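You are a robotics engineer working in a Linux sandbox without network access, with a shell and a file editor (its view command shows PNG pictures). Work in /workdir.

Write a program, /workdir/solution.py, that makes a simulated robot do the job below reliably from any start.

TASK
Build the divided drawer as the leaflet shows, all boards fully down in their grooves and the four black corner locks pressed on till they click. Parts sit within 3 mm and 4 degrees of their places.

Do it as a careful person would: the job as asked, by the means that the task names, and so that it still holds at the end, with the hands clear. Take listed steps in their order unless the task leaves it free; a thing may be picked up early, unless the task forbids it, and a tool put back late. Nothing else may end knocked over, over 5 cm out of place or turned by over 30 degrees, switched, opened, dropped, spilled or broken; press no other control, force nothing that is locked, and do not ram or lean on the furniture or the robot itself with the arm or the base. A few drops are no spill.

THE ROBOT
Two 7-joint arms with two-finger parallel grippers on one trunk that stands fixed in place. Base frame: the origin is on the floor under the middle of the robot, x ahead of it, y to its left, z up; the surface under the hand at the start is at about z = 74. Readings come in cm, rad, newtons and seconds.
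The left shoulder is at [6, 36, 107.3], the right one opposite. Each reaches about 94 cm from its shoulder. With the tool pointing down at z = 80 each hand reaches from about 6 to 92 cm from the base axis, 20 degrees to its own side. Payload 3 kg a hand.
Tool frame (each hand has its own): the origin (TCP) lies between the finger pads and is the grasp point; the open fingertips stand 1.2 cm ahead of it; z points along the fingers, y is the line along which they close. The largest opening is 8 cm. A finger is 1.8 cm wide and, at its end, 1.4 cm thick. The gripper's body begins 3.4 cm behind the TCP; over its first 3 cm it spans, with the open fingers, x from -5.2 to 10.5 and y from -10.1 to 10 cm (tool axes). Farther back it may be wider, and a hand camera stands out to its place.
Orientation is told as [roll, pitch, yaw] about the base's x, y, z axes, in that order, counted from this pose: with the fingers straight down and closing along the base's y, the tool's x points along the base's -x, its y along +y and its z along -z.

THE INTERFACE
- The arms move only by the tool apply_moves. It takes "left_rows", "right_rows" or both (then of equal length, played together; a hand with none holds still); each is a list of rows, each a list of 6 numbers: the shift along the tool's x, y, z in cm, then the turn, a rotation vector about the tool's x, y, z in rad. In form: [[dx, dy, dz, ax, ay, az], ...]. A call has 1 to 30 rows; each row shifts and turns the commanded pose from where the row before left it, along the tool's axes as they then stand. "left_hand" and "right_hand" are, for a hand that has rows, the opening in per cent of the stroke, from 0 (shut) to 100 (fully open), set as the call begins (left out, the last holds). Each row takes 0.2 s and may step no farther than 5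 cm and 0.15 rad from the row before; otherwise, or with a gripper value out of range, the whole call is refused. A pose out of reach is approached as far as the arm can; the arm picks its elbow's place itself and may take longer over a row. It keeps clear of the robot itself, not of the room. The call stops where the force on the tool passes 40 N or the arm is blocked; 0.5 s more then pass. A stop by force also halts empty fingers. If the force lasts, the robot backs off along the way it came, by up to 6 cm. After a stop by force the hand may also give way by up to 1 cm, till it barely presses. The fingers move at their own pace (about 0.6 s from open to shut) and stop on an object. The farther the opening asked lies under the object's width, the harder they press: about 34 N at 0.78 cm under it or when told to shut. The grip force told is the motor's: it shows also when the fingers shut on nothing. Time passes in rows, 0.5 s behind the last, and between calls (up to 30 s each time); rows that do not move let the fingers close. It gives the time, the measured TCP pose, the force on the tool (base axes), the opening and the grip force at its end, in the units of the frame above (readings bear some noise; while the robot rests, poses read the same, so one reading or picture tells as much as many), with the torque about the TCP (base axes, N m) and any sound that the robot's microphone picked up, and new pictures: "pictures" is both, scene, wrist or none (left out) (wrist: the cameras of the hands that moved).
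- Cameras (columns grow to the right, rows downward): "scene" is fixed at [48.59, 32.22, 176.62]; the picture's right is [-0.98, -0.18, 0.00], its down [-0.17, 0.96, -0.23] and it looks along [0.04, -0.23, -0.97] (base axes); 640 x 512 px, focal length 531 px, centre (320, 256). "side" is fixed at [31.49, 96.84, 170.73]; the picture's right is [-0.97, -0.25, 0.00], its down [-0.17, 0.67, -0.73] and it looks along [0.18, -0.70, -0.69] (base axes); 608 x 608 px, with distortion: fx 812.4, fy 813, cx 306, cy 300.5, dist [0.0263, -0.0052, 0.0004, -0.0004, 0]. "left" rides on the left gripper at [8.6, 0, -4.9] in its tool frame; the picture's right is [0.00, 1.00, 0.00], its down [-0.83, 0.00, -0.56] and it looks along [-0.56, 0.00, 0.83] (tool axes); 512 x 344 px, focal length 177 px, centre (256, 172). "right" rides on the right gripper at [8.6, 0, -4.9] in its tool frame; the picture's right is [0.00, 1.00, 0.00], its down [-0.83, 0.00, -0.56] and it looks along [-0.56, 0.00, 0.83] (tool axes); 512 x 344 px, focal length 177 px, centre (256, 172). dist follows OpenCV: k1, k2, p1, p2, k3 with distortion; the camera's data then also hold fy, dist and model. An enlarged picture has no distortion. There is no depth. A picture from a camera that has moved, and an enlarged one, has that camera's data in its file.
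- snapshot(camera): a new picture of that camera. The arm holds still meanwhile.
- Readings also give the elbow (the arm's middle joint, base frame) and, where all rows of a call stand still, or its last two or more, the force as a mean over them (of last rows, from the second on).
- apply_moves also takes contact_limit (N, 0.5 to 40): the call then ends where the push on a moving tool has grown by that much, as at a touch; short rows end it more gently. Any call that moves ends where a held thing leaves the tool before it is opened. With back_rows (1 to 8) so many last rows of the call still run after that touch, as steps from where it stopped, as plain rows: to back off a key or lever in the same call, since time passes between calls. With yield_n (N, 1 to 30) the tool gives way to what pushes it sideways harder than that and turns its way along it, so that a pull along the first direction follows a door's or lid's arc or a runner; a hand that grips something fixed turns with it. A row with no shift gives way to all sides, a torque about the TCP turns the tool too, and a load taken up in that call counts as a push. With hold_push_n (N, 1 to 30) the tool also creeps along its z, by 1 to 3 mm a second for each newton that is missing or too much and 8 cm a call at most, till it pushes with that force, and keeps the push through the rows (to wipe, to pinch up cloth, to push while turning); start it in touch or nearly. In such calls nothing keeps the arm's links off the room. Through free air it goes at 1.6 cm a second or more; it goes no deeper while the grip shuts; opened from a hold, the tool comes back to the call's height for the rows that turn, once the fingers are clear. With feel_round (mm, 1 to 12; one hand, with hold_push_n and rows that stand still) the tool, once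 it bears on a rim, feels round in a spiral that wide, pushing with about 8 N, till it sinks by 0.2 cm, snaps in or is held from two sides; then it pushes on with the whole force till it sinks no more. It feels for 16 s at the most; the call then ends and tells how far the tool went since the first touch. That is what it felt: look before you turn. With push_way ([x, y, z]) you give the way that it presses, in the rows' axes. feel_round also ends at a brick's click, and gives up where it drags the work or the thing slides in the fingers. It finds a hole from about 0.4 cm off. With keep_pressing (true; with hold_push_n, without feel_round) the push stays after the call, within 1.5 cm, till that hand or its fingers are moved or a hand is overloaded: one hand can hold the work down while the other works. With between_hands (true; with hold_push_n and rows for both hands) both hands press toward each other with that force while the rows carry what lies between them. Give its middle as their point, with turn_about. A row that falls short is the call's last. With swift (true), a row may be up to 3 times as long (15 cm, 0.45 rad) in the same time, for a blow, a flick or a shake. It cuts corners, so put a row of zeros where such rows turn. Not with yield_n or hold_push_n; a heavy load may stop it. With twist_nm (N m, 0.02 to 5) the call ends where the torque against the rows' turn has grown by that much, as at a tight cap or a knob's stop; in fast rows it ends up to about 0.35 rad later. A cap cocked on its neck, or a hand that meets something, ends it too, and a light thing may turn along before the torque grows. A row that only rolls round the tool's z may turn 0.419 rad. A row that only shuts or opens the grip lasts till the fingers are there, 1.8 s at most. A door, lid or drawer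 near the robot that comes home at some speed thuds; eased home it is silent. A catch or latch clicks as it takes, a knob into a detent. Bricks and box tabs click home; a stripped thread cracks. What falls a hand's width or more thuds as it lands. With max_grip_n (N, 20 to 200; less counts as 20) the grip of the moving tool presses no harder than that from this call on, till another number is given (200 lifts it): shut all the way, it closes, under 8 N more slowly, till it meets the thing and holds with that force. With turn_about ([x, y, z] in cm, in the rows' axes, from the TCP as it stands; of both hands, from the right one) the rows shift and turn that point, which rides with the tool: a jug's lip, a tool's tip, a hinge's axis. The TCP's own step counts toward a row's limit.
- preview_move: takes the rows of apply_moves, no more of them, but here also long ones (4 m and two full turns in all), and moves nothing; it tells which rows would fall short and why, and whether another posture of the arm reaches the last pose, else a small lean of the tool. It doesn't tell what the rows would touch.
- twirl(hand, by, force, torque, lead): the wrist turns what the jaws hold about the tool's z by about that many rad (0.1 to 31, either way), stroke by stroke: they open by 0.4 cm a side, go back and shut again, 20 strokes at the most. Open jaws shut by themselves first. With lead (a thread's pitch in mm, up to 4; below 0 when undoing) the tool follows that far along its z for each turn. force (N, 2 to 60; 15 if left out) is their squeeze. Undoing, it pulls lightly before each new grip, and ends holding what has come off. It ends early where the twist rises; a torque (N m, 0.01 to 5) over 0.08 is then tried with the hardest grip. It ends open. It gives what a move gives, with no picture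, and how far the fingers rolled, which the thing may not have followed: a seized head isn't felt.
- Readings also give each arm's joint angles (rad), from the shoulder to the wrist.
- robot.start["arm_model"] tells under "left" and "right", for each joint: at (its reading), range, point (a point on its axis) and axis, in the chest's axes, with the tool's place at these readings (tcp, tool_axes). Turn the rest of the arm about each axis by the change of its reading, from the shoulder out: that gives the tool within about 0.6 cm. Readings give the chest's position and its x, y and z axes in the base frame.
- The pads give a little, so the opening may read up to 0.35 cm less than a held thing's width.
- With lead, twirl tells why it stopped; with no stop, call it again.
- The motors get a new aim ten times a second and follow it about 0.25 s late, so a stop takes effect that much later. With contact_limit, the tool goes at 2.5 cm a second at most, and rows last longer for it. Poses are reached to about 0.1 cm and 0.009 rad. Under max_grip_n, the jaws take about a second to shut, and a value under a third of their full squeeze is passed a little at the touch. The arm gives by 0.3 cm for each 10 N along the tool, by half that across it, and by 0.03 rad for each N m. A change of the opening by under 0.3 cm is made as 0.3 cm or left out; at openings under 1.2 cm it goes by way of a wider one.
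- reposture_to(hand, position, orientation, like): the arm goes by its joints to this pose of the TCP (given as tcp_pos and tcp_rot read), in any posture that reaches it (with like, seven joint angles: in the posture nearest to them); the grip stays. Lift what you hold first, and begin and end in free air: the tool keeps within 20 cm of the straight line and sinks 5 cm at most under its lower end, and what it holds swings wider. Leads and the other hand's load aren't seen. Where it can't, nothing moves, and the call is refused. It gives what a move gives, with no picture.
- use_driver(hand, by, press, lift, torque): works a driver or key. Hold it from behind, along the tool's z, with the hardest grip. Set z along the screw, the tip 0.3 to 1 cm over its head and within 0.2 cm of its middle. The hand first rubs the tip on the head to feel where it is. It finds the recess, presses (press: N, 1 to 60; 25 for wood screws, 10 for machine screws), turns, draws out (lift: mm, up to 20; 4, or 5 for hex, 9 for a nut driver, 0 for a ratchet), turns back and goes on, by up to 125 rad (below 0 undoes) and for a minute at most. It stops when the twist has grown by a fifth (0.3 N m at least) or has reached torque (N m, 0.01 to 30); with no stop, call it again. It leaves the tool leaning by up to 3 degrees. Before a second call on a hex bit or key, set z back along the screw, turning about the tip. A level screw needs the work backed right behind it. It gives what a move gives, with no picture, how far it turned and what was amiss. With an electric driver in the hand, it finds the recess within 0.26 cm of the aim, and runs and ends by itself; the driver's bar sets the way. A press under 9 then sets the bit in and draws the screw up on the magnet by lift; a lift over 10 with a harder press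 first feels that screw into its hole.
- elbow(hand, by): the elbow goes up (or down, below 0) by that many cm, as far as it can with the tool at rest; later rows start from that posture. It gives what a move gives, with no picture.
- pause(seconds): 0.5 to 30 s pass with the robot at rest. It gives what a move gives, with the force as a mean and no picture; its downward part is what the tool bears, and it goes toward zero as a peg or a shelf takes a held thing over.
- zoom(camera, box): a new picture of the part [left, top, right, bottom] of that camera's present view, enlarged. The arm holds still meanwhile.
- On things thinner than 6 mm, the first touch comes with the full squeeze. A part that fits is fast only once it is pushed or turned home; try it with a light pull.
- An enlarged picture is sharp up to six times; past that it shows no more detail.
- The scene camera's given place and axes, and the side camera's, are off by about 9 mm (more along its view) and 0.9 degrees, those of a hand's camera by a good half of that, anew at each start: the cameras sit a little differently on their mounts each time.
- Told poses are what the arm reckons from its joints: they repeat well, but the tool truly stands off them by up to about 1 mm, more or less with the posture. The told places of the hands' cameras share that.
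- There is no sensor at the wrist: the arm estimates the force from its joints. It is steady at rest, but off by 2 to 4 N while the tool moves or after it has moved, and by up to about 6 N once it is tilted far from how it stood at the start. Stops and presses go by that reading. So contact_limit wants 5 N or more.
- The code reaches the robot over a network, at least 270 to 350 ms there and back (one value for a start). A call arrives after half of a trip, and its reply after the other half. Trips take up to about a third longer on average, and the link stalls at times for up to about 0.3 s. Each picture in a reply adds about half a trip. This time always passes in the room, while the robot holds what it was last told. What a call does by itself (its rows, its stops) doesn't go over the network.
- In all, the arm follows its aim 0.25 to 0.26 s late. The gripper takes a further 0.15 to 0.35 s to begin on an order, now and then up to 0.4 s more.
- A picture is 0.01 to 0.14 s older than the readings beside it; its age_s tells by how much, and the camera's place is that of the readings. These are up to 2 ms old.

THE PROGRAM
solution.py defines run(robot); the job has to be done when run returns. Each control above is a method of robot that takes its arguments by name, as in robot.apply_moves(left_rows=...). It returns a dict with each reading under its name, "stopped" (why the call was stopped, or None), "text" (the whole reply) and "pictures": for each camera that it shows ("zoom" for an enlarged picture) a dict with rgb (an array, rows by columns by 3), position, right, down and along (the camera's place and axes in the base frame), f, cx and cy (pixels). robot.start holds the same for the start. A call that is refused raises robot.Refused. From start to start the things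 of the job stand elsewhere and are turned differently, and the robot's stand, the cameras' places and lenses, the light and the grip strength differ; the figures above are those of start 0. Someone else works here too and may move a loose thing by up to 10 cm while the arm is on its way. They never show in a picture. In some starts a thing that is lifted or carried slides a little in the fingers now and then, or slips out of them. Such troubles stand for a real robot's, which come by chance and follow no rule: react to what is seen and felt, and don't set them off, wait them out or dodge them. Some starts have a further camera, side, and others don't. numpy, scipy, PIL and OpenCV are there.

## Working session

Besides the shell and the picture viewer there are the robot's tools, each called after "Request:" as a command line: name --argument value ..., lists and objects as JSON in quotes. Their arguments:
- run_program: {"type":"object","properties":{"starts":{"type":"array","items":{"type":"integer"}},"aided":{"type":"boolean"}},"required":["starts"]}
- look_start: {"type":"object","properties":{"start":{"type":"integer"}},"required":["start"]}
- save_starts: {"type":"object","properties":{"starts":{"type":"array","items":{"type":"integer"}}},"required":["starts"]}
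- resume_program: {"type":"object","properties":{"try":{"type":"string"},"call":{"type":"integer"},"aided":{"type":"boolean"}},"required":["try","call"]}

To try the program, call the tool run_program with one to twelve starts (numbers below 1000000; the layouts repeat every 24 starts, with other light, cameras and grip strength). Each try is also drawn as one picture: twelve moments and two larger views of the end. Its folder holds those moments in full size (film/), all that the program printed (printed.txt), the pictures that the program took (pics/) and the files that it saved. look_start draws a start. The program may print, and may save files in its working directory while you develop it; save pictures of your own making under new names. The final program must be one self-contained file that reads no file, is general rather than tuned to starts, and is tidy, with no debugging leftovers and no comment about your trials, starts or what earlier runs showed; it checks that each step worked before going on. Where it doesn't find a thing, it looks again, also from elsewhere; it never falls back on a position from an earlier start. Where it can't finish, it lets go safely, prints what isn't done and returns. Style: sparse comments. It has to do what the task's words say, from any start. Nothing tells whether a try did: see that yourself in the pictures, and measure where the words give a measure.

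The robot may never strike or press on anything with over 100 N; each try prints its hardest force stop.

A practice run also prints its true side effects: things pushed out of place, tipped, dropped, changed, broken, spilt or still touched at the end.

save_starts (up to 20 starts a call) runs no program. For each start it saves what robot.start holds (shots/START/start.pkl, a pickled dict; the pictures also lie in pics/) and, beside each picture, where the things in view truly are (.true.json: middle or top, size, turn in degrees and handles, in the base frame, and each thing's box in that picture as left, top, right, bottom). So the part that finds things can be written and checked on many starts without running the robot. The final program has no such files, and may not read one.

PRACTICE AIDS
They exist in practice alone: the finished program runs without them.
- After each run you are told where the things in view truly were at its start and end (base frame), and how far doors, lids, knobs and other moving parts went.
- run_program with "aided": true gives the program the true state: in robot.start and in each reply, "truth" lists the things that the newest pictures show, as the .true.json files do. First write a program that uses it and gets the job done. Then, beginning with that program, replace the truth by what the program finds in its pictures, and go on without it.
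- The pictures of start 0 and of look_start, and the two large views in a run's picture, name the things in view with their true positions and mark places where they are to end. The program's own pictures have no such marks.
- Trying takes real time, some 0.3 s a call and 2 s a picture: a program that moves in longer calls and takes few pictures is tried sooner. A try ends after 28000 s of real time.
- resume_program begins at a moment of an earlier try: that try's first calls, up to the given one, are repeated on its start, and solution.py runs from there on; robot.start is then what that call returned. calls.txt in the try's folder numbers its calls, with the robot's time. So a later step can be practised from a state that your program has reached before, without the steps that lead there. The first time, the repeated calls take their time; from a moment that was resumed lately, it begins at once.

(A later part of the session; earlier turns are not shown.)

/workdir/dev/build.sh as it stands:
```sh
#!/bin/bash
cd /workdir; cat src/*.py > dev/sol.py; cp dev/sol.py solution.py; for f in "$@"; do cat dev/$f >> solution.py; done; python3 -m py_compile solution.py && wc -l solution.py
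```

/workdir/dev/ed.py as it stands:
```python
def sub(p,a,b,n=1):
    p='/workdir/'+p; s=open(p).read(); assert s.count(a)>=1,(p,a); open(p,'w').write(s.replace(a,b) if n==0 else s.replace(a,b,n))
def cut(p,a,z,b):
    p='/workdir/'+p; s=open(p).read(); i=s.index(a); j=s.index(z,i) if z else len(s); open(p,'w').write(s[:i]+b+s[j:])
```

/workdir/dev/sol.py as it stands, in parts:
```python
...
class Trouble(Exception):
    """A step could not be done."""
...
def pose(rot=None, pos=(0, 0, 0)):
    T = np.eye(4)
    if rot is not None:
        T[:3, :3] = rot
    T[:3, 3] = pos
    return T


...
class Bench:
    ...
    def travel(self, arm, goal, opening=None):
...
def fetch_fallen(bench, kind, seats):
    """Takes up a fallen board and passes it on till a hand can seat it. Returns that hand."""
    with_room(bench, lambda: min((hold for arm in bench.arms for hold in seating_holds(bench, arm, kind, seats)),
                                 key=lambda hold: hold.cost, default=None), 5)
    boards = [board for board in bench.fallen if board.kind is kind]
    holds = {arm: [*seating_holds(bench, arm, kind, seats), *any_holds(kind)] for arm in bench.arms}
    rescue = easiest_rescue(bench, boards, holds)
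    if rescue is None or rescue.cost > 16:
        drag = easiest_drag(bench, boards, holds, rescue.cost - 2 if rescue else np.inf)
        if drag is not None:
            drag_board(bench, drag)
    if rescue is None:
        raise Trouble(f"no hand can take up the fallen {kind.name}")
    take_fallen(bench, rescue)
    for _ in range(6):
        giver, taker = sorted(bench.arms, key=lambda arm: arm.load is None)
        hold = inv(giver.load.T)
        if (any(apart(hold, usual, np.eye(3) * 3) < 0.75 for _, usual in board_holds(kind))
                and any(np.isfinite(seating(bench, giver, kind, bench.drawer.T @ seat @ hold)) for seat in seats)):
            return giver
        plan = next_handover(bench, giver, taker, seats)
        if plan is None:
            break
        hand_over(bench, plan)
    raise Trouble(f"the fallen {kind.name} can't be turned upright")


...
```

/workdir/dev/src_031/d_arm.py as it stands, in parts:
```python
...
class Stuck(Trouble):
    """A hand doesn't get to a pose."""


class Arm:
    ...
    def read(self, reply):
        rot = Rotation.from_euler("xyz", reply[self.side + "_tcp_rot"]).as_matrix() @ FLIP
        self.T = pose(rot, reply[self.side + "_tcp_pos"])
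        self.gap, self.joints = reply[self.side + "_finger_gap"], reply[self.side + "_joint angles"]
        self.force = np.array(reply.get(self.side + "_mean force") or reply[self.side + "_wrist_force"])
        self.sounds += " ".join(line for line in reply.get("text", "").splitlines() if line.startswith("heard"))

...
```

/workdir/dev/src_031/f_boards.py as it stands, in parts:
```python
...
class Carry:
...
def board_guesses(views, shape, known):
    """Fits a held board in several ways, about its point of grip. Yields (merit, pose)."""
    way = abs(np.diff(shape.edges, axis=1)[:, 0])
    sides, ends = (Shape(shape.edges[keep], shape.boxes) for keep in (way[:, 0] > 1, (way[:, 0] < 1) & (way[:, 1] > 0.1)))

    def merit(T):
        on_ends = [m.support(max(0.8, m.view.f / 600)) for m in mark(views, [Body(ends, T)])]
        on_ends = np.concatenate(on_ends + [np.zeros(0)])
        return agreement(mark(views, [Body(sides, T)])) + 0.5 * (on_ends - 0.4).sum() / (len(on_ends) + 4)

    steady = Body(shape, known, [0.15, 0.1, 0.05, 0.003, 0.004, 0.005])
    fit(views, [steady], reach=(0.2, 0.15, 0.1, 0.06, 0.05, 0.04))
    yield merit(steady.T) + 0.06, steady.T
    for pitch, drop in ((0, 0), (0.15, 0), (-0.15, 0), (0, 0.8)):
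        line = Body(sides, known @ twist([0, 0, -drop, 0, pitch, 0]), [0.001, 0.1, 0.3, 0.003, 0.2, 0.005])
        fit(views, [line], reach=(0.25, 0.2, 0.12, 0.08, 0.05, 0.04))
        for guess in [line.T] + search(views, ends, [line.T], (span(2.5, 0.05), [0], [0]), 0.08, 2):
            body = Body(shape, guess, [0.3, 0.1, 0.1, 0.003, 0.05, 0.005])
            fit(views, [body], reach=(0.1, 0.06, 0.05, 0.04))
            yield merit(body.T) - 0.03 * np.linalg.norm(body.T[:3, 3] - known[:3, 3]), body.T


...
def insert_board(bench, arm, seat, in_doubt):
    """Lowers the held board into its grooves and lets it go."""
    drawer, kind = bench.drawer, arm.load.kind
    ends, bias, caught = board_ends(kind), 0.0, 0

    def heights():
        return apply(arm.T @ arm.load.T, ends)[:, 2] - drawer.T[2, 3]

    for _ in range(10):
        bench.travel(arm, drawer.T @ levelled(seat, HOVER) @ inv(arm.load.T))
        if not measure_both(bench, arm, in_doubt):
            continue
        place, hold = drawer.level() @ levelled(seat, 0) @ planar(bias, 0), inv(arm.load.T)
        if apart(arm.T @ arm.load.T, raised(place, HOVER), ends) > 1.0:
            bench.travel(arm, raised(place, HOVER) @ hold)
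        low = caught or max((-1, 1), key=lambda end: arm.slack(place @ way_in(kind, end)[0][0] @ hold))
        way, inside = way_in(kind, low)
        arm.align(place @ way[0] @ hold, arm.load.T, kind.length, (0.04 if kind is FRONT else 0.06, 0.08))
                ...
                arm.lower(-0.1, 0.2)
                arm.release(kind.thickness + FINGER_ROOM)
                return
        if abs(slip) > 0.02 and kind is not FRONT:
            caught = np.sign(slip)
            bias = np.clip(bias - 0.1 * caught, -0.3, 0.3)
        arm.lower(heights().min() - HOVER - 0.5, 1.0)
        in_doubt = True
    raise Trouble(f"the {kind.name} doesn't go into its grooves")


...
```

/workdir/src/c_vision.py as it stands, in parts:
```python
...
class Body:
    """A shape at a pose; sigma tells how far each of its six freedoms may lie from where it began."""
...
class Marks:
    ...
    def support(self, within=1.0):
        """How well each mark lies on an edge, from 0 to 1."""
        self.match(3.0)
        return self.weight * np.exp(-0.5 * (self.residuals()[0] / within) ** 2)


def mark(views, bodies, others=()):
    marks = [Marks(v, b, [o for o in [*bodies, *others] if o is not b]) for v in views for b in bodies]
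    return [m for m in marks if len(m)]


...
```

View /workdir/pics/a.png

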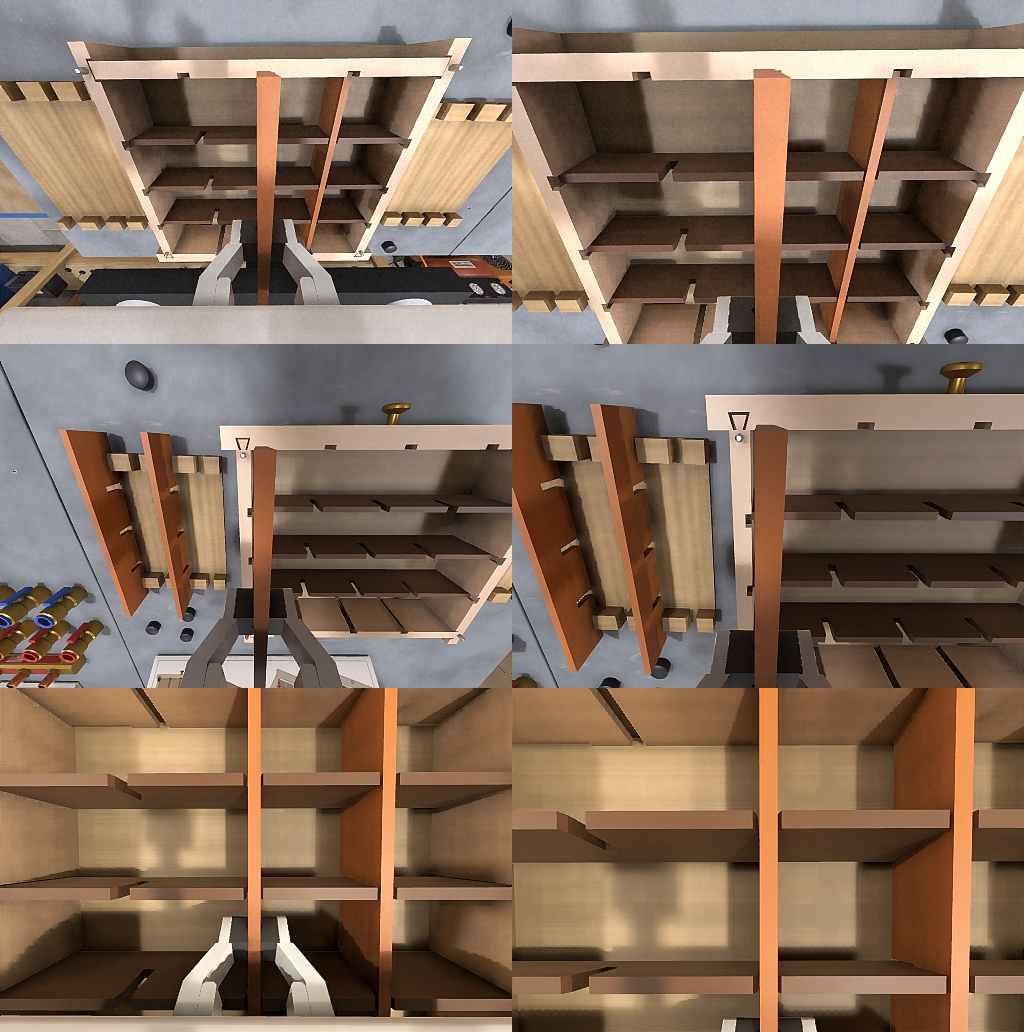

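```bash
cd /workdir; python3 - <<'E'
exec(open('dev/ed.py').read())
p='src/f_boards.py'
cut(p,"    def merit(T):","    steady = ","""    def merit(T):
        on_sides, on_ends = (np.concatenate([m.support(within) for m in mark(views, [Body(part, T)])] + [np.zeros(0)])
                             for part, within in ((sides, 0.4), (ends, 0.8)))
        return on_sides.sum() / (len(on_sides) + 10) + 0.5 * (on_ends - 0.4).sum() / (len(on_ends) + 4)

""")
sub(p,"merit(steady.T) + 0.06","merit(steady.T) + 0.08")
sub(p,"    for _ in range(10):\n        bench.travel(arm, drawer.T @ levelled","    for _ in range(6):\n        bench.travel(arm, drawer.T @ levelled")
sub(p,"""    raise Trouble(f"the {kind.name} doesn't go into its grooves")""","""    raise Stuck(f"the {kind.name} doesn't go into its grooves")""")
sub('src/d_arm.py','"""A hand doesn\'t get to a pose."""','"""A hand, or what it holds, doesn\'t get to a pose."""')
E
cat src/h_locks.py src/i_run.py
```

```text
# ---------------------------------------------------------------- locks

LOCK_OPENING, LOCK_HOVER, EASY_FETCH, SURE = 3.8, 1.4, 14, 0.46
LOCK_TILTS = (-0.2, 0.0, 0.2, 0.35, 0.45, 0.55, 0.6, 0.65, 0.72, 0.8)
NUDGES = ((0, 0), (-0.17, 0), (0.17, 0), (-0.1, 0.17), (-0.1, -0.17), (-0.35, 0), (0.1, 0.17), (0.1, -0.17), (0.35, 0))


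def table_like(colour):
    """Tells for colours, given as shares of the table's, whether they may be the table in light or shade."""
    bright = colour.mean(-1)
    return (np.ptp(colour, axis=-1) < 0.22 * bright + 0.03) & (bright > 0.3) & (bright < 1.45)


def dark_spots(bench, view):
    """Places on the table that may be locks, the likeliest first."""
    centre, axis = bench.drawer.T[:2, 3], span(55, 0.25)
    grid = np.stack(np.meshgrid(centre[0] + axis, centre[1] + axis, [TABLE + 0.65], indexing="ij"), -1)[:, :, 0]
    colour = view.sample(view.project(grid)[0], view.rgb) / bench.table(view)
    bright, bare = colour.mean(-1), view.bare(grid, bench.stands() + bench.leaflets)
    plain = table_like(colour) & bare
    dx, dy = np.meshgrid(span(2.75, 0.25), span(2.75, 0.25))
    radius, sector = np.hypot(dx, dy), np.arctan2(dy, dx) // (np.pi / 4) % 8

    def mean(values, where):
        return cv2.filter2D(np.float32(values), -1, np.float32(where / where.sum()))

    core, ring = (radius > 0.4) & (radius < 1.0), (radius > 1.7) & (radius < 2.7)
    beside = [(mean(bright * bare, ring & (sector == k)) + 0.1) / (mean(bare, ring & (sector == k)) + 0.1) for k in range(8)]
    darkness = 1 - mean(bright, core) / np.maximum(np.sort(beside, axis=0)[1], 0.05)
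    score = darkness * (mean(plain, ring) / (mean(bare, ring) + 0.1)) ** 2
    score *= (mean(bare, core) > 0.4) & (mean(np.ptp(colour, axis=-1), core) < 0.15) & (grid[..., 0] > 20)
    score /= 1 + (np.linalg.norm(grid[..., :2] - centre, axis=-1) / 55) ** 4
    peaks = (score >= ndimage.maximum_filter(score, 11)) & (score > 0.08)
    return grid[peaks][np.argsort(-score[peaks])] - 0.65 * UP


def fit_lock(bench, views, place, within):
    """Fits a lock that stands near a place. Returns how sure that is, and the lock."""
    view, others = views[-1], bench.stands() + bench.leaflets
    T = search([view], LOCK.shape, [planar(*place)], (span(within, 0.15), span(within, 0.15), [0]), 0.15)[0]
    lock = Body(LOCK.shape, T, [0.5, 0.5, 0.02, 0.002, 0.002, 0.002])
    score = fit(views, [lock], others, reach=(0.3, 0.2, 0.15, 0.1))
    lock.sigma = None
    circle = np.array([(np.cos(a), np.sin(a), 0) for a in np.arange(24) * np.pi / 12])
    inside, outside = (apply(lock.T, circle * radius + 0.65 * UP) for radius in (0.8, 2.2))
    inside, outside = inside[view.bare(inside, others)], outside[view.bare(outside, others)]
    if min(len(inside), len(outside)) < 6:
        return 0.0, lock
    inside, outside = (view.sample(view.project(p)[0], view.rgb) + 1.0 for p in (inside, outside))
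    colour = np.percentile(inside, 40, axis=0) / np.percentile(outside, 70, axis=0)
    return score * (colour.mean() < 0.72) * (np.ptp(colour) < 0.25), lock


def views_round_drawer(bench):
    yield bench.clear_scene()
    for y, x in itertools.product((-26, 0, 26), (16, -14)):
        place = apply(bench.drawer.T, (x, y, 0))
        for arm in bench.nearest_arms(place):
            bench.ready(arm)
            view = bench.overlook(arm, place[None], 36)
            if view is not None:
                yield view
                break


def find_locks(bench, wanted):
    """Finds the locks that still lie about. Returns the pictures that were taken."""
    found, pictures = [], []
    for view in views_round_drawer(bench):
        pictures.append(view)
        spots = [p for p in dark_spots(bench, view) if np.linalg.norm(view.T[:3, 3] - p) < 0.35 * view.f]
        for spot in spots[:12 if view.camera == "scene" else 6]:
            if all(np.linalg.norm(spot - lock.T[:3, 3]) > 1.8 for score, lock in found if score > SURE):
                score, lock = fit_lock(bench, [zoom(bench.robot, view, spot + 0.65 * UP, 5.0)], spot, 1.0)
                score -= 0.12 * sum(np.linalg.norm(lock.T[:3, 3] - miss) < 1.5 for miss in bench.misses)
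                same = [f for f in found if apart(lock.T, f[1].T, (0, 0, 0)) < 2]
                found = [f for f in found if f not in same] + [max(same + [(score, lock)], key=lambda f: f[0])]
                bench.locks = [lock for score, lock in found if score > SURE]
                if len(bench.locks) == wanted:
                    return pictures
    if not bench.locks:
        score, lock = max(found, key=lambda f: f[0], default=(0, None))
        if score < 0.15:
            raise Trouble("a lock isn't to be seen")
        bench.locks = [lock]
    return pictures


def clutter(bench, pictures, centre, within=15):
    """Points low over the table round a place that no picture shows to be free."""
    points = centre + np.array(list(itertools.product(span(within, 1), span(within, 1), (1, 3, 5))))
    free, seen = np.zeros((2, len(points)), bool)
    for view in pictures:
        known = view.bare(points, bench.things())
        colour = view.sample(view.project(points)[0], cv2.blur(view.rgb, (3, 3))) / bench.table(view)
        free |= known & (np.ptp(colour, axis=1) < 0.3 * colour.mean(1) + 0.05)
        seen |= known
    return points[seen & ~free]


def lock_hold(yaw, tilt):
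    """The tool in a lock's frame, with the fingertips just clear of what the lock stands on."""
    T = tool_pose((0, 0, 0.75), yaw, tilt)
    return shifted(T, -T[:3, 2] * (1.2 * np.cos(tilt) + 0.9 * abs(np.sin(tilt)) - 0.58) / np.cos(tilt))


def easiest_hold(bench, arm, place, tilt, lock=None, litter=(), sight=None):
    """The best way for a hand to stand at a lock's place at this tilt, as (cost, tool pose)."""
    options = []
    for yaw in np.arange(60) * np.pi / 30:
        T = planar(*place) @ lock_hold(yaw, tilt)
        cost = arm.strain(T, raised(T, 6)) + 0.1 * abs(arm.roll(T)[1])
        options.append((cost + (0 if sight is None else 2 - 2 * arm.sees(raised(T, 1.5), sight)), T))
    best, hand = (np.inf, None), fingers(LOCK_OPENING)
    for cost, T in sorted(options, key=lambda option: option[0]):
        if cost >= best[0]:
            break
        room = arm.room(T, PALM.skin(), bench.things(lock))
        room = min(room, 0.3 + clearance(apply(T, hand.skin()), bench.things(lock if sight is None else bench.drawer)))
        cost += 3 * max(0, 1.2 - room) + 15 * max(0, 0.5 - room) if room > 0.05 else np.inf
        if len(litter):
            cost += 2 * max(0, 1.5 - clearance(litter, [Body(PALM + hand, T)]))
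        if cost < best[0]:
            best = cost, T
    return best


def is_free(bench, pictures, place, within):
    patch = place + [(x, y, 0.05) for x in span(within, within / 2) for y in span(within, within / 2)]
    return clearance(patch + UP * 0.3, bench.things()) > 0.3 and any(
        table_like(view.sample(view.project(patch)[0], view.rgb) / bench.table(view)).all()
        and view.bare(patch, bench.things()).all() for view in pictures)


def free_spots(bench, pictures):
    """Bare places of the table near the drawer."""
    places = apply(levelled(bench.drawer.T, TABLE), list(itertools.product(span(20, 2), span(22, 2), [0])))
    return [place for place in places if is_free(bench, pictures, place, 2.5)]


def stud_hold(bench, arm, stud, tilt):
    sight = apply(bench.drawer.T, [(x, y, RIM) for x in span(11, 2.75) for y in span(14, 3.5) if np.hypot(x - stud[0], y - stud[1]) < 16])
    return easiest_hold(bench, arm, apply(bench.drawer.T, (*stud, RIM)), tilt, sight=sight)


class Fetch:
    """A way to bring a lock to a stud. With no stud it is set down, to be taken up in another way."""

    def __init__(self, cost, arm, lock, grasp, put, stud=None):
        self.cost, self.arm, self.lock, self.grasp, self.put, self.stud = cost, arm, lock, grasp, put, stud


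def easiest_fetch(bench, pictures, studs):
    """The best way to get on with the stud that is hardest to reach, or None."""
    ways = list(itertools.product(bench.arms, LOCK_TILTS))
    litter = {lock: clutter(bench, pictures, lock.T[:3, 3]) for lock in bench.locks}
    grasps = {(way, lock): easiest_hold(bench, way[0], lock.T[:3, 3], way[1], lock, litter[lock])
              for way in ways for lock in bench.locks}
    puts = {(way, stud): stud_hold(bench, way[0], stud, way[1]) for way in ways for stud in studs}
    effort = {(arm, tilt): 2 * abs(tilt - 0.2) + 0.5 * arm.parked + (not arm.lens.quality) for arm, tilt in ways}

    def relays(stud):
        second = min(ways, key=lambda way: puts[way, stud][0] + effort[way])
        spots = sorted(free_spots(bench, pictures), key=lambda p: max(np.linalg.norm(a.shoulder - p) for a in bench.arms))
        for spot in spots[:6]:
            onward = puts[second, stud][0] + easiest_hold(bench, second[0], spot, second[1])[0]
            for first in ways:
                lock = min(bench.locks, key=lambda other: grasps[first, other][0])
                cost, grasp = grasps[first, lock]
                if np.isfinite(cost + onward):
                    down, put = easiest_hold(bench, first[0], spot, first[1], lock)
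                    yield Fetch(cost + down + onward + effort[first] + 3, first[0], lock, grasp, put)

    for stud in sorted(studs, key=lambda s: -min(puts[way, s][0] for way in ways)):
        direct = (Fetch(grasps[way, lock][0] + puts[way, stud][0] + effort[way], way[0], lock, grasps[way, lock][1],
                        puts[way, stud][1], stud) for way in ways for lock in bench.locks)
        best = min(direct, key=lambda fetch: fetch.cost)
        if best.cost > EASY_FETCH:
            best = min([best, *relays(stud)], key=lambda fetch: fetch.cost)
        if np.isfinite(best.cost):
            return best
    return None


class Sweep(Carry):
    """A way to draw a lock nearer with the far end of a divider from the drawer."""

    def __init__(self, arm, drawer, board, hold, cost, start, stroke, litter):
        super().__init__(arm, drawer, board, hold, start @ planar(0, 0, 0, np.pi * (hold[0, 3] > 0)), cost)
        self.stroke, self.litter = stroke, litter
        self.cost += arm.strain(shifted(self.put, stroke))

    def weigh_room(self, bench):
        super().weigh_room(bench)
        for T in self.arm.steps([self.put, shifted(self.put, self.stroke)], 3.0) if np.isfinite(self.cost) else ():
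            room = min(self.arm.room(T, PALM.skin(), bench.things()), clearance(self.litter, [Body(PALM, T)]))
            self.cost += max(0, 1.5 - room) if room > 0.3 else np.inf

    def carry_out(self, bench, kind, seats):
        arm = take_board(bench, self)
        if arm is not None:
            bench.travel(arm, raised(self.put @ inv(self.hold) @ inv(arm.load.T), 2))
            if not arm.lower(2, 0.4, guard=7):
                arm.move(shifted(arm.T, self.stroke), step=0.5, guard=10)
            arm.lower(-2, 1.0)
        return arm


def strokes(bench, pictures, lock, litter):
    """The ways in which a divider's end at +x can push a lock to a handier place, as (cost, first pose, stroke)."""
    here, rest = levelled(lock.T, TABLE)[:3, 3], bench.things(lock)

    def awkward(place):
        far = min(np.linalg.norm(arm.shoulder - place) for arm in bench.arms)
        hand = place + [(6 * np.cos(a), 6 * np.sin(a), 8) for a in np.arange(12) * np.pi / 6]
        return (max(0, far - 88) - 2 * clearance([place + 5.5 * UP], rest) - clearance(hand, bench.leaflets)
                - np.linalg.norm(litter - place, axis=1).min(initial=9))

    for bearing, length in itertools.product(np.arange(24) * np.pi / 12, (3, 6, 9, 12)):
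        push = planar(*here, bearing)
        goal = apply(push, (length, 0, 0))
        gain = awkward(here) - awkward(goal)
        if gain < 0.5 or not is_free(bench, pictures, goal, 1.0):
            continue
        for side, (pitch, beyond) in itertools.product((-1, 1), ((0.1, 2.5), (0.25, 2.0), (0.25, 1.2), (0.42, 1.2))):
            corner = push @ planar(-LOCK_RADIUS - 1, side * beyond, 0.2, side * np.pi / 2)
            start = corner @ twist([0, 0, 0, 0, pitch, 0]) @ planar(-SHORT.length / 2, 0)
            stroke = push[:3, 0] * (length + 0.7)
            way = [shifted(start, share * stroke) for share in np.linspace(0, 1, length // 2 + 2)]
            room = min(min(clearance(apply(T, SHORT.shape.skin()), rest) for T in way),
                       clearance(litter, [Body(SHORT.shape, T) for T in way]))
            if room > 0.2:
                yield 3 * max(0, 1.2 - room) - beyond / 2 - gain, start, stroke


def easiest_sweep(bench, pictures):
    holds = [((offset < -5) + abs(tilt - 0.3) + 1.5 - depth, board_hold(end, offset, SHORT.height - depth, tilt))
             for end, offset, tilt, depth in itertools.product((0, np.pi), (-2.8, -8.4), (0.05, 0.25, 0.45), (1.5, 1.05, 0.6))]
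    plans = []
    for lock in bench.locks:
        litter = clutter(bench, pictures, lock.T[:3, 3], 25)
        for first, start, stroke in strokes(bench, pictures, lock, litter):
            plans += [Sweep(arm, bench.drawer, board, hold, first + second, start, stroke, litter)
                      for arm, (second, hold) in itertools.product(bench.arms, holds)
                      if arm.slack(start @ planar(0, 0, 0, np.pi * (hold[0, 3] > 0)) @ hold) > 0
                      for board in bench.drawer.parts if board[0] is SHORT]
    return cheapest(bench, plans)


def take_lock(bench, arm, lock, grasp):
    """Picks a lock up, if it still lies where it was seen."""
    bench.ready(arm)
    rim, screens = apply(lock.T, LOCK.shape.edges[:16, 0]), bench.stands() + bench.leaflets
    above, found = raised(grasp, 6), lock
    if hidden(rim, (above @ arm.eye.T)[:3, 3], screens).any():
        above = bench.lookout(arm, rim, 20, sum(arm.roll(grasp)), screens)
    if above is not None:
        bench.travel(arm, above, LOCK_OPENING)
        score, found = fit_lock(bench, arm.look_closely(rim, 3.0), lock.T[:3, 3], 1.2)
        if score < 0.45 * arm.lens.quality:
            bench.misses.append(lock.T[:3, 3])
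            return False
    grasp = shifted(grasp, found.T[:3, 3] - lock.T[:3, 3])
    if apart(arm.T, raised(grasp, 6), np.eye(3) * 10) > 2.5:
        bench.travel(arm, raised(grasp, 6), LOCK_OPENING)
    arm.move(raised(grasp, 2.2), step=1.5)
    arm.align(raised(grasp, 2.2), np.eye(4), 0, (0.06, 0.1))
    arm.lower(arm.T[2, 3] - grasp[2, 3], 0.4, guard=8)
    if apart(arm.T, grasp, (0, 0, 0)) < 0.35:
        held = inv(arm.T) @ planar(*found.T[:3, 3], sum(arm.roll(arm.T)))
        arm.move(opening=0)
        if abs(arm.gap - LOCK.thickness + 0.15) < 0.3:
            arm.load = Load(LOCK, shifted(held, (0, -held[1, 3], 0)), arm.T)
            bench.locks.remove(lock)
            arm.lower(-2, 1.0)
            return True
        arm.release(LOCK_OPENING)
        bench.misses.append(lock.T[:3, 3])
    arm.shunned.append(grasp)
    arm.lower(-6, 2.0)
    return False


def set_down(bench, arm, put):
    bench.travel(arm, raised(put, 2.5))
    arm.lower(3.0, 0.4, guard=7)
    bench.locks.append(Body(LOCK.shape, levelled(arm.T @ arm.load.T, TABLE)))
    arm.release(LOCK_OPENING)
    arm.lower(-6, 2.0)


def gauge_lock(load, views):
    """Measures whether the lock has slid up or down in the fingers. Returns its pose in the tool frame."""
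    views, found = [from_tool(view) for view in views], []
    for guess in [load.T] + search(views, LOCK.shape, [load.T], ([0], [0], span(0.8, 0.1)), 0.1, 2):
        body = Body(LOCK.shape, guess, [0.02, 0.03, 0.1, 0.002, 0.02, 0.002])
        score = fit(views, [body], reach=(0.15, 0.12, 0.08, 0.06))
        found.append((score - 0.15 * apart(body.T, load.T, (0, 0, 0)), (inv(load.T) @ body.T)[2, 3]))
    slide = max(found)[1]
    return load.T @ planar(0, 0, slide) if abs(slide) > 0.25 else load.T


def hover_lock(bench, arm, seat):
    """Brings the held lock over its stud and measures both. Returns the tool's pose for the lock on its seat."""
    drawer = bench.drawer
    for _ in range(3):
        bench.travel(arm, raised(drawer.T @ seat @ inv(arm.load.T), LOCK_HOVER))
        views = arm.look_closely(apply(drawer.T @ seat, [(0, 0, 1)]), 2.0)
        arm.load.T = gauge_lock(arm.load, views)
        if bench.track(arm, drawer, views):
            break
    return drawer.level() @ seat @ inv(arm.load.T)


def press_lock(bench, arm, stud, put):
    """Presses the held lock onto a stud. Tells whether it clicked; if not, it is still held."""
    seat, presses = planar(*stud, RIM, heading(put @ arm.load.T) - heading(bench.drawer.T)), 0
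    for nudge in NUDGES:
        goal = hover_lock(bench, arm, seat @ planar(*nudge))
        arm.align(raised(goal, LOCK_HOVER), arm.load.T, 0, (0.05, 0.05))
        arm.sounds = ""
        arm.lower(LOCK_HOVER + 0.2, 0.25, guard=8)
        if arm.T[2, 3] < goal[2, 3] + 0.45:  # the stud is in the hole
            presses += 1
            for _ in range(10):
                if "snap" in arm.sounds or arm.force[2] > 32 or arm.lower(0.25, 0.15):
                    break
            arm.lower(-0.03 * max(arm.force[2], 0), 0.3)
        if "snap" in arm.sounds:
            arm.release(LOCK_OPENING)
            arm.lower(-5, 1.5)
            bench.drawer.add(LOCK, planar(*stud, RIM))
            return True
        arm.lower(arm.T[2, 3] - goal[2, 3] - LOCK_HOVER, 0.5)
        if presses == 2:
            break
    return False


def fit_locks(bench):
    studs = list(STUDS)
    for _ in range(20):
        if not bench.locks:
            pictures = find_locks(bench, len(studs))
        fetch = with_room(bench, lambda: easiest_fetch(bench, pictures, studs), EASY_FETCH)
        if fetch is None:
            sweep = easiest_sweep(bench, pictures)
            if sweep is None:
                raise Trouble("no hand can bring a lock to its stud")
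            build(bench, *sweep.board, sweep.carry_out)
            bench.locks = []
            continue
        arm = fetch.arm
        try:
            if not take_lock(bench, arm, fetch.lock, fetch.grasp):
                bench.locks = []
            elif fetch.stud is None:
                set_down(bench, arm, fetch.put)
            elif press_lock(bench, arm, fetch.stud, fetch.put):
                studs.remove(fetch.stud)
            else:
                set_down(bench, arm, arm.load.origin)
        except Lost:
            arm.release(LOCK_OPENING)
            bench.locks = []
        except Stuck:
            if arm.load:
                set_down(bench, arm, arm.load.origin)
        if not studs:
            return
    raise Trouble("the locks don't click onto their studs")


# ---------------------------------------------------------------- the job

def run(robot):
    bench = Bench(robot)
    try:
        bench.survey()
        for kind, seat in SEATS:
            build(bench, kind, seat)
        slide_drawer(bench, 0.0)
        fit_locks(bench)
        slide_drawer(bench, 0.0)
    except (Trouble, robot.Refused) as trouble:
        missing = Counter([kind.name for kind, _ in SEATS] + [LOCK.name] * len(STUDS))
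        missing -= Counter(kind.name for kind, _ in bench.drawer.parts)
        print(f"Not done: {trouble}. Parts not fitted: {dict(missing)}")
    for arm in sorted(bench.arms, key=lambda a: a.load is None):
        try:
            if arm.load:
                put_back(bench, arm)
            bench.park(arm)
        except (Trouble, robot.Refused) as trouble:
            print(f"The {arm.side} hand isn't clear: {trouble}")
```

```bash
cd /workdir; dev/build.sh hook.py; cat dev/sum.sh; rm /tmp/gauges.pkl
```

```text
2475 solution.py
#!/bin/bash
# key lines of traces
for d in "$@"; do echo "== $d"; grep -E "drop at|DROPPED|LOST|STUCK|fallen_pose|truth|KNOCKED|RESCUE|taken |HANDOVER|handed|preview|INSPECT|STRAIGHTEN|  ! |pic [0-9]+ fallen|press_lock|take_lock" $d/trace.txt | grep -v "drop at" | sed -E 's/^\[([0-9]+) [0-9]+\]/\1/; s/ +/ /g; s/joints.*//' | cut -c1-190; done
```

Request:
run_program --starts '[94,90,91,92,93,95]' --aided true

```text
start 94: the program ran to its end; ended at 745 s after 313 calls; force stops 0; side effects: none; picture: runs/032_start94/film.png
truly, at the start (base frame, cm): drawer front middle [71.5, 24.8, 77.6], turned 180.0 degrees; drawer back middle [71.5, 19.1, 77.2], turned 180.0 degrees; long divider middle [71.4, 15.4, 76.8], turned 0.0 degrees; long divider middle [71.4, 12.0, 76.8], turned 0.0 degrees; long divider middle [75.7, -25.5, 76.8], turned -6.0 degrees; short divider middle [75.3, -28.9, 76.8], turned -6.0 degrees; short divider middle [75.0, -32.4, 76.8], turned -6.0 degrees; short divider middle [74.7, -35.9, 76.8], turned -6.0 degrees; corner lock middle [56.9, -36.4, 74.6], turned -136.0 degrees; corner lock middle [54.3, -15.4, 74.6], turned 75.0 degrees; corner lock middle [75.8, -41.9, 74.6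], turned -84.0 degrees; corner lock middle [92.1, -39.5, 74.6], turned 165.0 degrees; wide board holder middle [71.4, 17.9, 74.9], turned -90.0 degrees; narrow board holder middle [75.2, -30.7, 74.9], turned -96.0 degrees; drawer base middle [73.2, -6.4, 77.4], turned -90.0 degrees
truly, at the end (base frame, cm): drawer front middle [59.3, -6.4, 77.1], turned -89.0 degrees; drawer back middle [84.2, -6.1, 77.5], turned -90.0 degrees; long divider middle [77.9, -6.2, 77.1], turned 91.0 degrees; long divider middle [72.3, -6.3, 77.1], turned -90.0 degrees; long divider middle [66.7, -6.3, 77.1], turned 91.0 degrees; short divider middle [72.2, 0.4, 77.1], turned 1.0 degrees; short divider middle [72.4, -12.9, 77.1], turned 1.0 degrees; short divider middle [72.3, -6.3, 77.1], turned 1.0 degrees; corner lock middle [84.0, 7.9, 80.9], turned 32.0 degrees; corner lock middle [61.7, -20.2, 80.9], turned 176.0 degrees; corner lock middle [84.3, -20.1, 80.9], turned 32.0 degrees; corner lock middle [61.4, 7.4, 80.9], turned 169.0 degrees
truly, parts that move: jack crank turns from 0 (shut) to 5400 (open) degrees: -0 at the start, -0 to -0 on the way, -0 at the end

start 90: the program ran to its end; ended at 631 s after 274 calls; force stops 1, the hardest at 40 N; side effects: none; picture: runs/032_start90/film.png
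truly, at the start (base frame, cm): drawer front middle [53.6, -5.1, 77.6], turned 179.0 degrees; drawer back middle [53.5, -10.8, 77.2], turned 179.0 degrees; long divider middle [53.5, -14.5, 76.8], turned -1.0 degrees; long divider middle [53.4, -17.9, 76.8], turned -1.0 degrees; long divider middle [51.8, -56.2, 76.8], turned 3.0 degrees; short divider middle [52.0, -59.7, 76.8], turned 3.0 degrees; short divider middle [52.2, -63.2, 76.8], turned 3.0 degrees; short divider middle [52.4, -66.7, 76.8], turned 3.0 degrees; corner lock middle [36.4, -66.8, 74.6], turned -32.0 degrees; corner lock middle [33.0, -55.3, 74.6], turned 55.0 degrees; corner lock middle [34.6, -32.1, 74.6], turned -80.0 degrees; corner lock middle [71.2, -44.3, 74.6], turned 125.0 degrees; wide board holder middle [53.5, -12.0, 74.9], turned -91.0 degrees; drawer base middle [53.3, -36.4, 77.4], turned -90.0 degrees; narrow board holder middle [52.1, -61.5, 74.9], turned -87.0 degrees
truly, at the end (base frame, cm): drawer front middle [39.4, -36.3, 77.1], turned -90.0 degrees; drawer back middle [64.4, -36.2, 77.5], turned -90.0 degrees; long divider middle [52.6, -36.2, 77.1], turned 90.0 degrees; long divider middle [47.0, -36.2, 77.1], turned 90.0 degrees; long divider middle [58.2, -36.2, 77.1], turned 90.0 degrees; short divider middle [52.6, -29.6, 77.1], turned 0.0 degrees; short divider middle [52.5, -42.9, 77.1], turned 0.0 degrees; short divider middle [52.5, -36.2, 77.1], turned 0.0 degrees; corner lock middle [41.7, -50.1, 80.9], turned -121.0 degrees; corner lock middle [64.3, -50.3, 80.9], turned 67.0 degrees; corner lock middle [64.3, -22.3, 80.9], turned -143.0 degrees; corner lock middle [41.7, -22.5, 80.9], turned -153.0 degrees

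start 91: the program ran to its end; ended at 589 s after 259 calls; force stops 0; side effects: none; picture: runs/032_start91/film.png
truly, at the start (base frame, cm): drawer front middle [47.9, 29.7, 77.6], turned -179.0 degrees; drawer back middle [47.9, 24.1, 77.2], turned -179.0 degrees; long divider middle [48.0, 20.4, 76.8], turned 1.0 degrees; long divider middle [48.0, 17.0, 76.8], turned 1.0 degrees; long divider middle [46.0, -20.9, 76.8], turned 3.0 degrees; short divider middle [46.2, -24.4, 76.8], turned 3.0 degrees; short divider middle [46.4, -27.9, 76.8], turned 3.0 degrees; short divider middle [46.6, -31.4, 76.8], turned 3.0 degrees; corner lock middle [29.8, -32.6, 74.6], turned -29.0 degrees; corner lock middle [42.7, -36.7, 74.6], turned -111.0 degrees; corner lock middle [62.7, -30.9, 74.6], turned 67.0 degrees; corner lock middle [67.4, -37.3, 74.6], turned -109.0 degrees; blue valve middle [58.0, -43.5, 76.7], turned -90.0 degrees; red valve middle [66.0, -43.5, 76.7], turned -90.0 degrees; blue valve middle [58.0, -49.5, 76.7], turned -90.0 degrees; narrow board holder middle [46.3, -26.2, 74.9], turned -87.0 degrees
truly, at the end (base frame, cm): drawer front middle [34.5, -1.2, 77.1], turned -90.0 degrees; drawer back middle [59.4, -1.2, 77.5], turned -90.0 degrees; long divider middle [53.2, -1.2, 77.1], turned -90.0 degrees; long divider middle [47.6, -1.2, 77.1], turned 90.0 degrees; long divider middle [42.0, -1.2, 77.1], turned 90.0 degrees; short divider middle [47.6, 5.4, 77.1], turned 0.0 degrees; short divider middle [47.6, -7.8, 77.1], turned 0.0 degrees; short divider middle [47.6, -1.2, 77.1], turned 0.0 degrees; corner lock middle [36.8, 12.6, 80.9], turned 43.0 degrees; corner lock middle [36.8, -15.0, 80.9], turned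 -28.0 degrees; corner lock middle [59.4, 12.8, 80.9], turned 106.0 degrees; corner lock middle [59.4, -15.2, 80.9], turned -121.0 degrees

start 92: the program ran to its end; ended at 751 s after 320 calls; force stops 0; side effects: none; picture: runs/032_start92/film.png
truly, at the start (base frame, cm): drawer front middle [67.9, 30.0, 77.6], turned -180.0 degrees; drawer back middle [67.9, 24.4, 77.2], turned -180.0 degrees; long divider middle [67.9, 20.7, 76.8], turned 0.0 degrees; long divider middle [67.9, 17.3, 76.8], turned 0.0 degrees; long divider middle [67.1, -20.4, 76.8], turned 5.0 degrees; short divider middle [67.4, -23.9, 76.8], turned 5.0 degrees; short divider middle [67.7, -27.4, 76.8], turned 5.0 degrees; short divider middle [68.0, -30.9, 76.8], turned 5.0 degrees; corner lock middle [52.1, -30.2, 74.6], turned -161.0 degrees; corner lock middle [51.0, -3.0, 74.6], turned 2.0 degrees; corner lock middle [86.0, -35.2, 74.6], turned 104.0 degrees; corner lock middle [54.3, -35.8, 74.6], turned 116.0 degrees; narrow board holder middle [67.6, -25.7, 74.9], turned -85.0 degrees; wide board holder middle [67.9, 23.2, 74.9], turned -90.0 degrees; drawer base middle [68.2, -1.4, 77.4], turned -90.0 degrees
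truly, at the end (base frame, cm): drawer front middle [54.4, -1.4, 77.1], turned -89.0 degrees; drawer back middle [79.4, -1.1, 77.5], turned -89.0 degrees; long divider middle [67.6, -1.2, 77.1], turned -89.0 degrees; long divider middle [62.0, -1.2, 77.1], turned -89.0 degrees; long divider middle [73.2, -1.1, 77.1], turned -89.0 degrees; short divider middle [67.5, 5.4, 77.1], turned 1.0 degrees; short divider middle [67.6, -7.8, 77.1], turned 1.0 degrees; short divider middle [67.6, -1.2, 77.1], turned 1.0 degrees; corner lock middle [56.9, -15.1, 80.9], turned -5.0 degrees; corner lock middle [79.2, 12.9, 80.9], turned 157.0 degrees; corner lock middle [56.6, 12.5, 80.9], turned 114.0 degrees; corner lock middle [79.5, -15.1, 80.9], turned -10.0 degrees
truly, parts that move: jack crank turns from 0 (shut) to 5400 (open) degrees: -0 at the start, -0 to -0 on the way, -0 at the end

start 93: the program ran to its end; ended at 751 s after 329 calls; force stops 0; side effects: none; picture: runs/032_start93/film.png
truly, at the start (base frame, cm): drawer front middle [67.3, 31.1, 77.6], turned 179.0 degrees; drawer back middle [67.2, 25.4, 77.2], turned 179.0 degrees; long divider middle [67.1, 21.7, 76.8], turned -1.0 degrees; long divider middle [67.1, 18.3, 76.8], turned -1.0 degrees; long divider middle [63.3, -20.3, 76.8], turned 4.0 degrees; short divider middle [63.6, -23.8, 76.8], turned 4.0 degrees; short divider middle [63.8, -27.3, 76.8], turned 4.0 degrees; short divider middle [64.0, -30.8, 76.8], turned 4.0 degrees; corner lock middle [48.0, -25.7, 74.6], turned 168.0 degrees; corner lock middle [80.0, -32.5, 74.6], turned 147.0 degrees; corner lock middle [80.9, -24.8, 74.6], turned -136.0 degrees; corner lock middle [52.1, -37.2, 74.6], turned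 -124.0 degrees; wide board holder middle [67.2, 24.2, 74.9], turned -91.0 degrees; narrow board holder middle [63.7, -25.6, 74.9], turned -86.0 degrees; drawer base middle [68.3, -1.4, 77.4], turned -90.0 degrees
truly, at the end (base frame, cm): drawer front middle [54.4, -1.8, 77.1], turned -90.0 degrees; drawer back middle [79.4, -1.7, 77.5], turned -90.0 degrees; long divider middle [67.6, -1.8, 77.1], turned -90.0 degrees; long divider middle [62.0, -1.8, 77.1], turned 90.0 degrees; long divider middle [73.2, -1.7, 77.1], turned -90.0 degrees; short divider middle [67.5, 4.8, 77.1], turned 1.0 degrees; short divider middle [67.6, -8.4, 77.1], turned 0.0 degrees; short divider middle [67.6, -1.8, 77.1], turned 1.0 degrees; corner lock middle [56.7, 12.0, 80.9], turned -13.0 degrees; corner lock middle [79.5, -15.7, 80.9], turned -25.0 degrees; corner lock middle [56.9, -15.6, 80.9], turned -77.0 degrees; corner lock middle [79.3, 12.3, 80.9], turned 116.0 degrees
truly, parts that move: jack crank turns from 0 (shut) to 5400 (open) degrees: -0 at the start, -0 to -0 on the way, -0 at the end

start 95: the program ran to its end; ended at 751 s after 310 calls; force stops 0; side effects: none; picture: runs/032_start95/film.png
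truly, at the start (base frame, cm): drawer front middle [71.0, 30.7, 77.6], turned -180.0 degrees; drawer back middle [71.1, 25.1, 77.2], turned -180.0 degrees; long divider middle [71.1, 21.4, 76.8], turned 0.0 degrees; long divider middle [71.2, 18.0, 76.8], turned 0.0 degrees; long divider middle [66.5, -21.4, 76.8], turned 0.0 degrees; short divider middle [66.5, -24.9, 76.8], turned 0.0 degrees; short divider middle [66.5, -28.4, 76.8], turned 0.0 degrees; short divider middle [66.5, -31.9, 76.8], turned 0.0 degrees; corner lock middle [51.2, -6.1, 74.6], turned 108.0 degrees; corner lock middle [50.2, -30.8, 74.6], turned -165.0 degrees; corner lock middle [69.6, -36.9, 74.6], turned -54.0 degrees; corner lock middle [86.2, -17.1, 74.6], turned -50.0 degrees; narrow board holder middle [66.5, -26.7, 74.9], turned -90.0 degrees; wide board holder middle [71.1, 23.9, 74.9], turned -90.0 degrees; drawer base middle [68.2, -1.4, 77.4], turned -90.0 degrees; blue valve middle [78.0, -43.5, 76.7], turned -90.0 degrees
truly, at the end (base frame, cm): drawer front middle [54.3, -1.4, 77.1], turned -90.0 degrees; drawer back middle [79.3, -1.4, 77.5], turned -90.0 degrees; long divider middle [67.4, -1.4, 77.1], turned -90.0 degrees; long divider middle [61.8, -1.5, 77.1], turned -90.0 degrees; long divider middle [73.0, -1.4, 77.1], turned -90.0 degrees; short divider middle [67.4, 5.2, 77.1], turned 0.0 degrees; short divider middle [67.5, -8.0, 77.1], turned 0.0 degrees; short divider middle [67.5, -1.4, 77.1], turned 0.0 degrees; corner lock middle [56.7, -15.2, 80.9], turned 91.0 degrees; corner lock middle [79.3, -15.4, 80.9], turned 92.0 degrees; corner lock middle [79.2, 12.6, 80.9], turned 77.0 degrees; corner lock middle [56.6, 12.4, 80.9], turned -16.0 degrees
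```

```bash
cd /workdir; cat > dev/st.sh <<'E'
#!/bin/bash
# one line per run, and unusual lines
for d in "$@"; do t=$d/trace.txt; echo "== $d boards_tries=$(grep -c 'gauge 6' $t) stops=$(grep -c 'STOP' $t) $(tail -1 $t) $(cat $d/printed.txt | head -3)"
grep -E "LOST|STUCK|KNOCKED|RESCUE|HANDOVER|STRAIGHTEN|REFUSED|  ! |press_lock False|take_lock False|track [a-z]+ False|grip None" $t | grep -v "None \['heard: snap'\]" | sed -E 's/^\[([0-9]+) [0-9]+\]/\1/; s/ +/ /g; s/joints.*//' | cut -c1-170
awk '/ gauge [0-9]/{ if ($5>0.3) print "   ",$0}' $t; done
E
chmod +x dev/st.sh; dev/st.sh runs/032_*
```

```text
== runs/032_start90 boards_tries=1 stops=11 [274 105] END 
245 ! apply_moves stopped in row 4 (right hand): the force on the tool passed its limit at 40 N (the readings are from after the stop); the commanded pose is now the meas
== runs/032_start91 boards_tries=0 stops=11 [259 79] END 
== runs/032_start92 boards_tries=2 stops=12 [320 120] END 
186 ! apply_moves stopped in row 4 (right hand): the held thing left the tool; the commanded pose is now the measured one [] {'right_wrist_force': [0.1, -0.3, 0.1]}
186 LOST short divider (67.43,-19.89,82.57,4.48) travel g
195 RESCUE right hold [-3.3 0. 3.6] z [-0.2 0. -0.98] tool z [-0.19 -0.02 -0.98] lean 0.0 open 2.4 cost 0.9
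    [206 79] gauge 2 1.25 [-0.073 -0.009 -1.226 -0.     0.002 -0.003] 0.78
    [212 82] gauge 6 1.3 [-0.081  0.004 -1.251  0.001  0.004 -0.003] 0.61
== runs/032_start93 boards_tries=2 stops=14 [329 101] END 
    [46 37] gauge 2 0.61 [-0.216  0.025  0.144  0.     0.033 -0.002] 0.72
    [81 44] gauge 2 0.98 [ 0.218  0.043 -0.147 -0.    -0.061 -0.001] 0.71
== runs/032_start94 boards_tries=0 stops=12 [313 104] END 
45 LOST front (60.52,-6.48,74.07,90.19) build g
== runs/032_start95 boards_tries=1 stops=9 [310 123] END 
122 ! apply_moves stopped in row 3 (right hand): the held thing left the tool; the commanded pose is now the measured one [] {'right_wrist_force': [-0.4, 2.3, -0.8]}
122 LOST long divider (66.54,-20.85,82.42,-1.75) travel g
131 RESCUE right hold [ 4.7 -0. 3.6] z [ 0.2 -0. -0.98] tool z [ 0.2 0.01 -0.98] lean 0.0 open 1.4 cost 0.9
```

```bash
cd /workdir; grep -E "^\[(23[2-9]|24[0-9]|25[0-2]) " runs/032_start90/trace.txt | cut -c1-260; echo; grep -E "^\[(2[0-9]|3[0-9]|4[0-9]|5[0-5]) " runs/032_start94/trace.txt | cut -c1-200
```

```text
[232 97] guarded -2.22 went [-0.01  0.01 -2.21] z 75.55 F [-0.11  1.12  1.29] gap 3.78 
[234 97] take_lock True 2.07
[237 97] gauge_lock [0. 0. 0.] 0.51
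[237 98] track drawer True [-0.126 -0.082  0.015  0.002  0.003  0.004] 0.83
[237 98] pic 29 track
[239 98] align 0.47 12/-14,-14 1/-9,-9 -2/-1,-1 slack 11.2
[240 98] guarded -1.6 went [ 0.02  0.05 -1.31] z 81.92 F [-0.4  0.4  1.4] gap 2.07 STOP
[241 98] guarded -0.25 went [ 0.02  0.01 -0.02] z 81.9 F [-1.98 -1.19  9.36] gap 2.07 
[242 98] guarded -0.25 went [ 0.01  0.   -0.01] z 81.89 F [-3.87 -2.44 15.66] gap 2.07 
[243 98] guarded -0.25 went [ 0.03  0.01 -0.09] z 81.8 F [-5.01 -3.04 19.27] gap 2.07 
[244 98]   ! apply_moves None ['heard: snap'] {'right_wrist_force': [-4.8, -4.4, 22.5]}
[244 98] guarded -0.25 went [-0.01 -0.02 -0.23] z 81.57 F [-5.02 -4.13 22.74] gap 2.07 
[245 98]   ! apply_moves stopped in row 4 (right hand): the force on the tool passed its limit at 40 N (the readings are from after the stop); the commanded pose is now the measured one [] {'right_wrist_force': [-0.2, -0.6, 1.6]}
[247 98] press_lock True
[247 104] PLAN lock right (34.59,-31.98,74.00,0.00) grasp (34.74,-31.98,75.53,-0.00) tilt -0.2 stud (11.8, 14.05) (64.35,-22.40,81.82,-66.00) slack 6.3 19.7 cost 8.4
[250 104] fit_lock [ 34.588 -31.981  74.001] 0.54 (34.59,-31.98,74.01,0.00)
[250 104] pic 30 lock

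[26 35] ready left 4 0.72 [ 0.329 -0.116  0.176 -0.008 -0.009 -0.005] (72.47,-6.45,74.03,0.13)
[26 35] pic 3 cal
[29 35] track holder True [-0.069 -0.115  0.045 -0.     0.001  0.005] 1.09
[29 35] pic 4 track
[30 35] align 0.17 2/0,2 slack 7.9
[31 35] guarded -3.03 went [ 0.    0.01 -3.02] z 79.26 F [ 0.12  1.17 -1.48] gap 3.06 
[32 35] grip [-6.143  0.     2.747] gap 1.8
[36 36] gauge 2 0.05 [ 0.013 -0.014 -0.     0.     0.     0.003] 0.72
[36 36] track drawer True [ 0.036  0.021  0.009  0.001 -0.     0.001] 1.01
[36 36] pic 5 track
[37 36] align 0.9 2/-9,0 3/3,-7 slack 10.5
[38 36] guarded -2.29 went [ 0.04 -0.14 -2.3 ] z 83.73 F [ 0.08 -1.08 -3.63] gap 1.8 
[40 37] gauge 2 0.05 [-0.004  0.035  0.005  0.    -0.001 -0.001] 0.74
[41 37] guarded -5.69 went [ 0.05  0.12 -5.05] z 78.68 F [-1.4  0.2 -4.4] gap 1.8 STOP
[45 37] LOST front (60.52,-6.48,74.07,90.19) build g
[54 45] fallen_pose 4 score 79.5 [59.4 -6.5 77.2] yaw 90 tilt 0 pitch 0 last [60.5 -6.5 74.1]
[54 45]    truth drawer front [59.4, -6.5, 77.1] yaw -90.0 tilt 0 ERR 0.06
[54 45] pic 6 fallen
[54 48] PLAN front left drawer slot [-12.1   0. ] hold [ 4.9 -0.   4.7] tilt 0.33 camx 1 slack 10.0 13.0 cost 0.0
```

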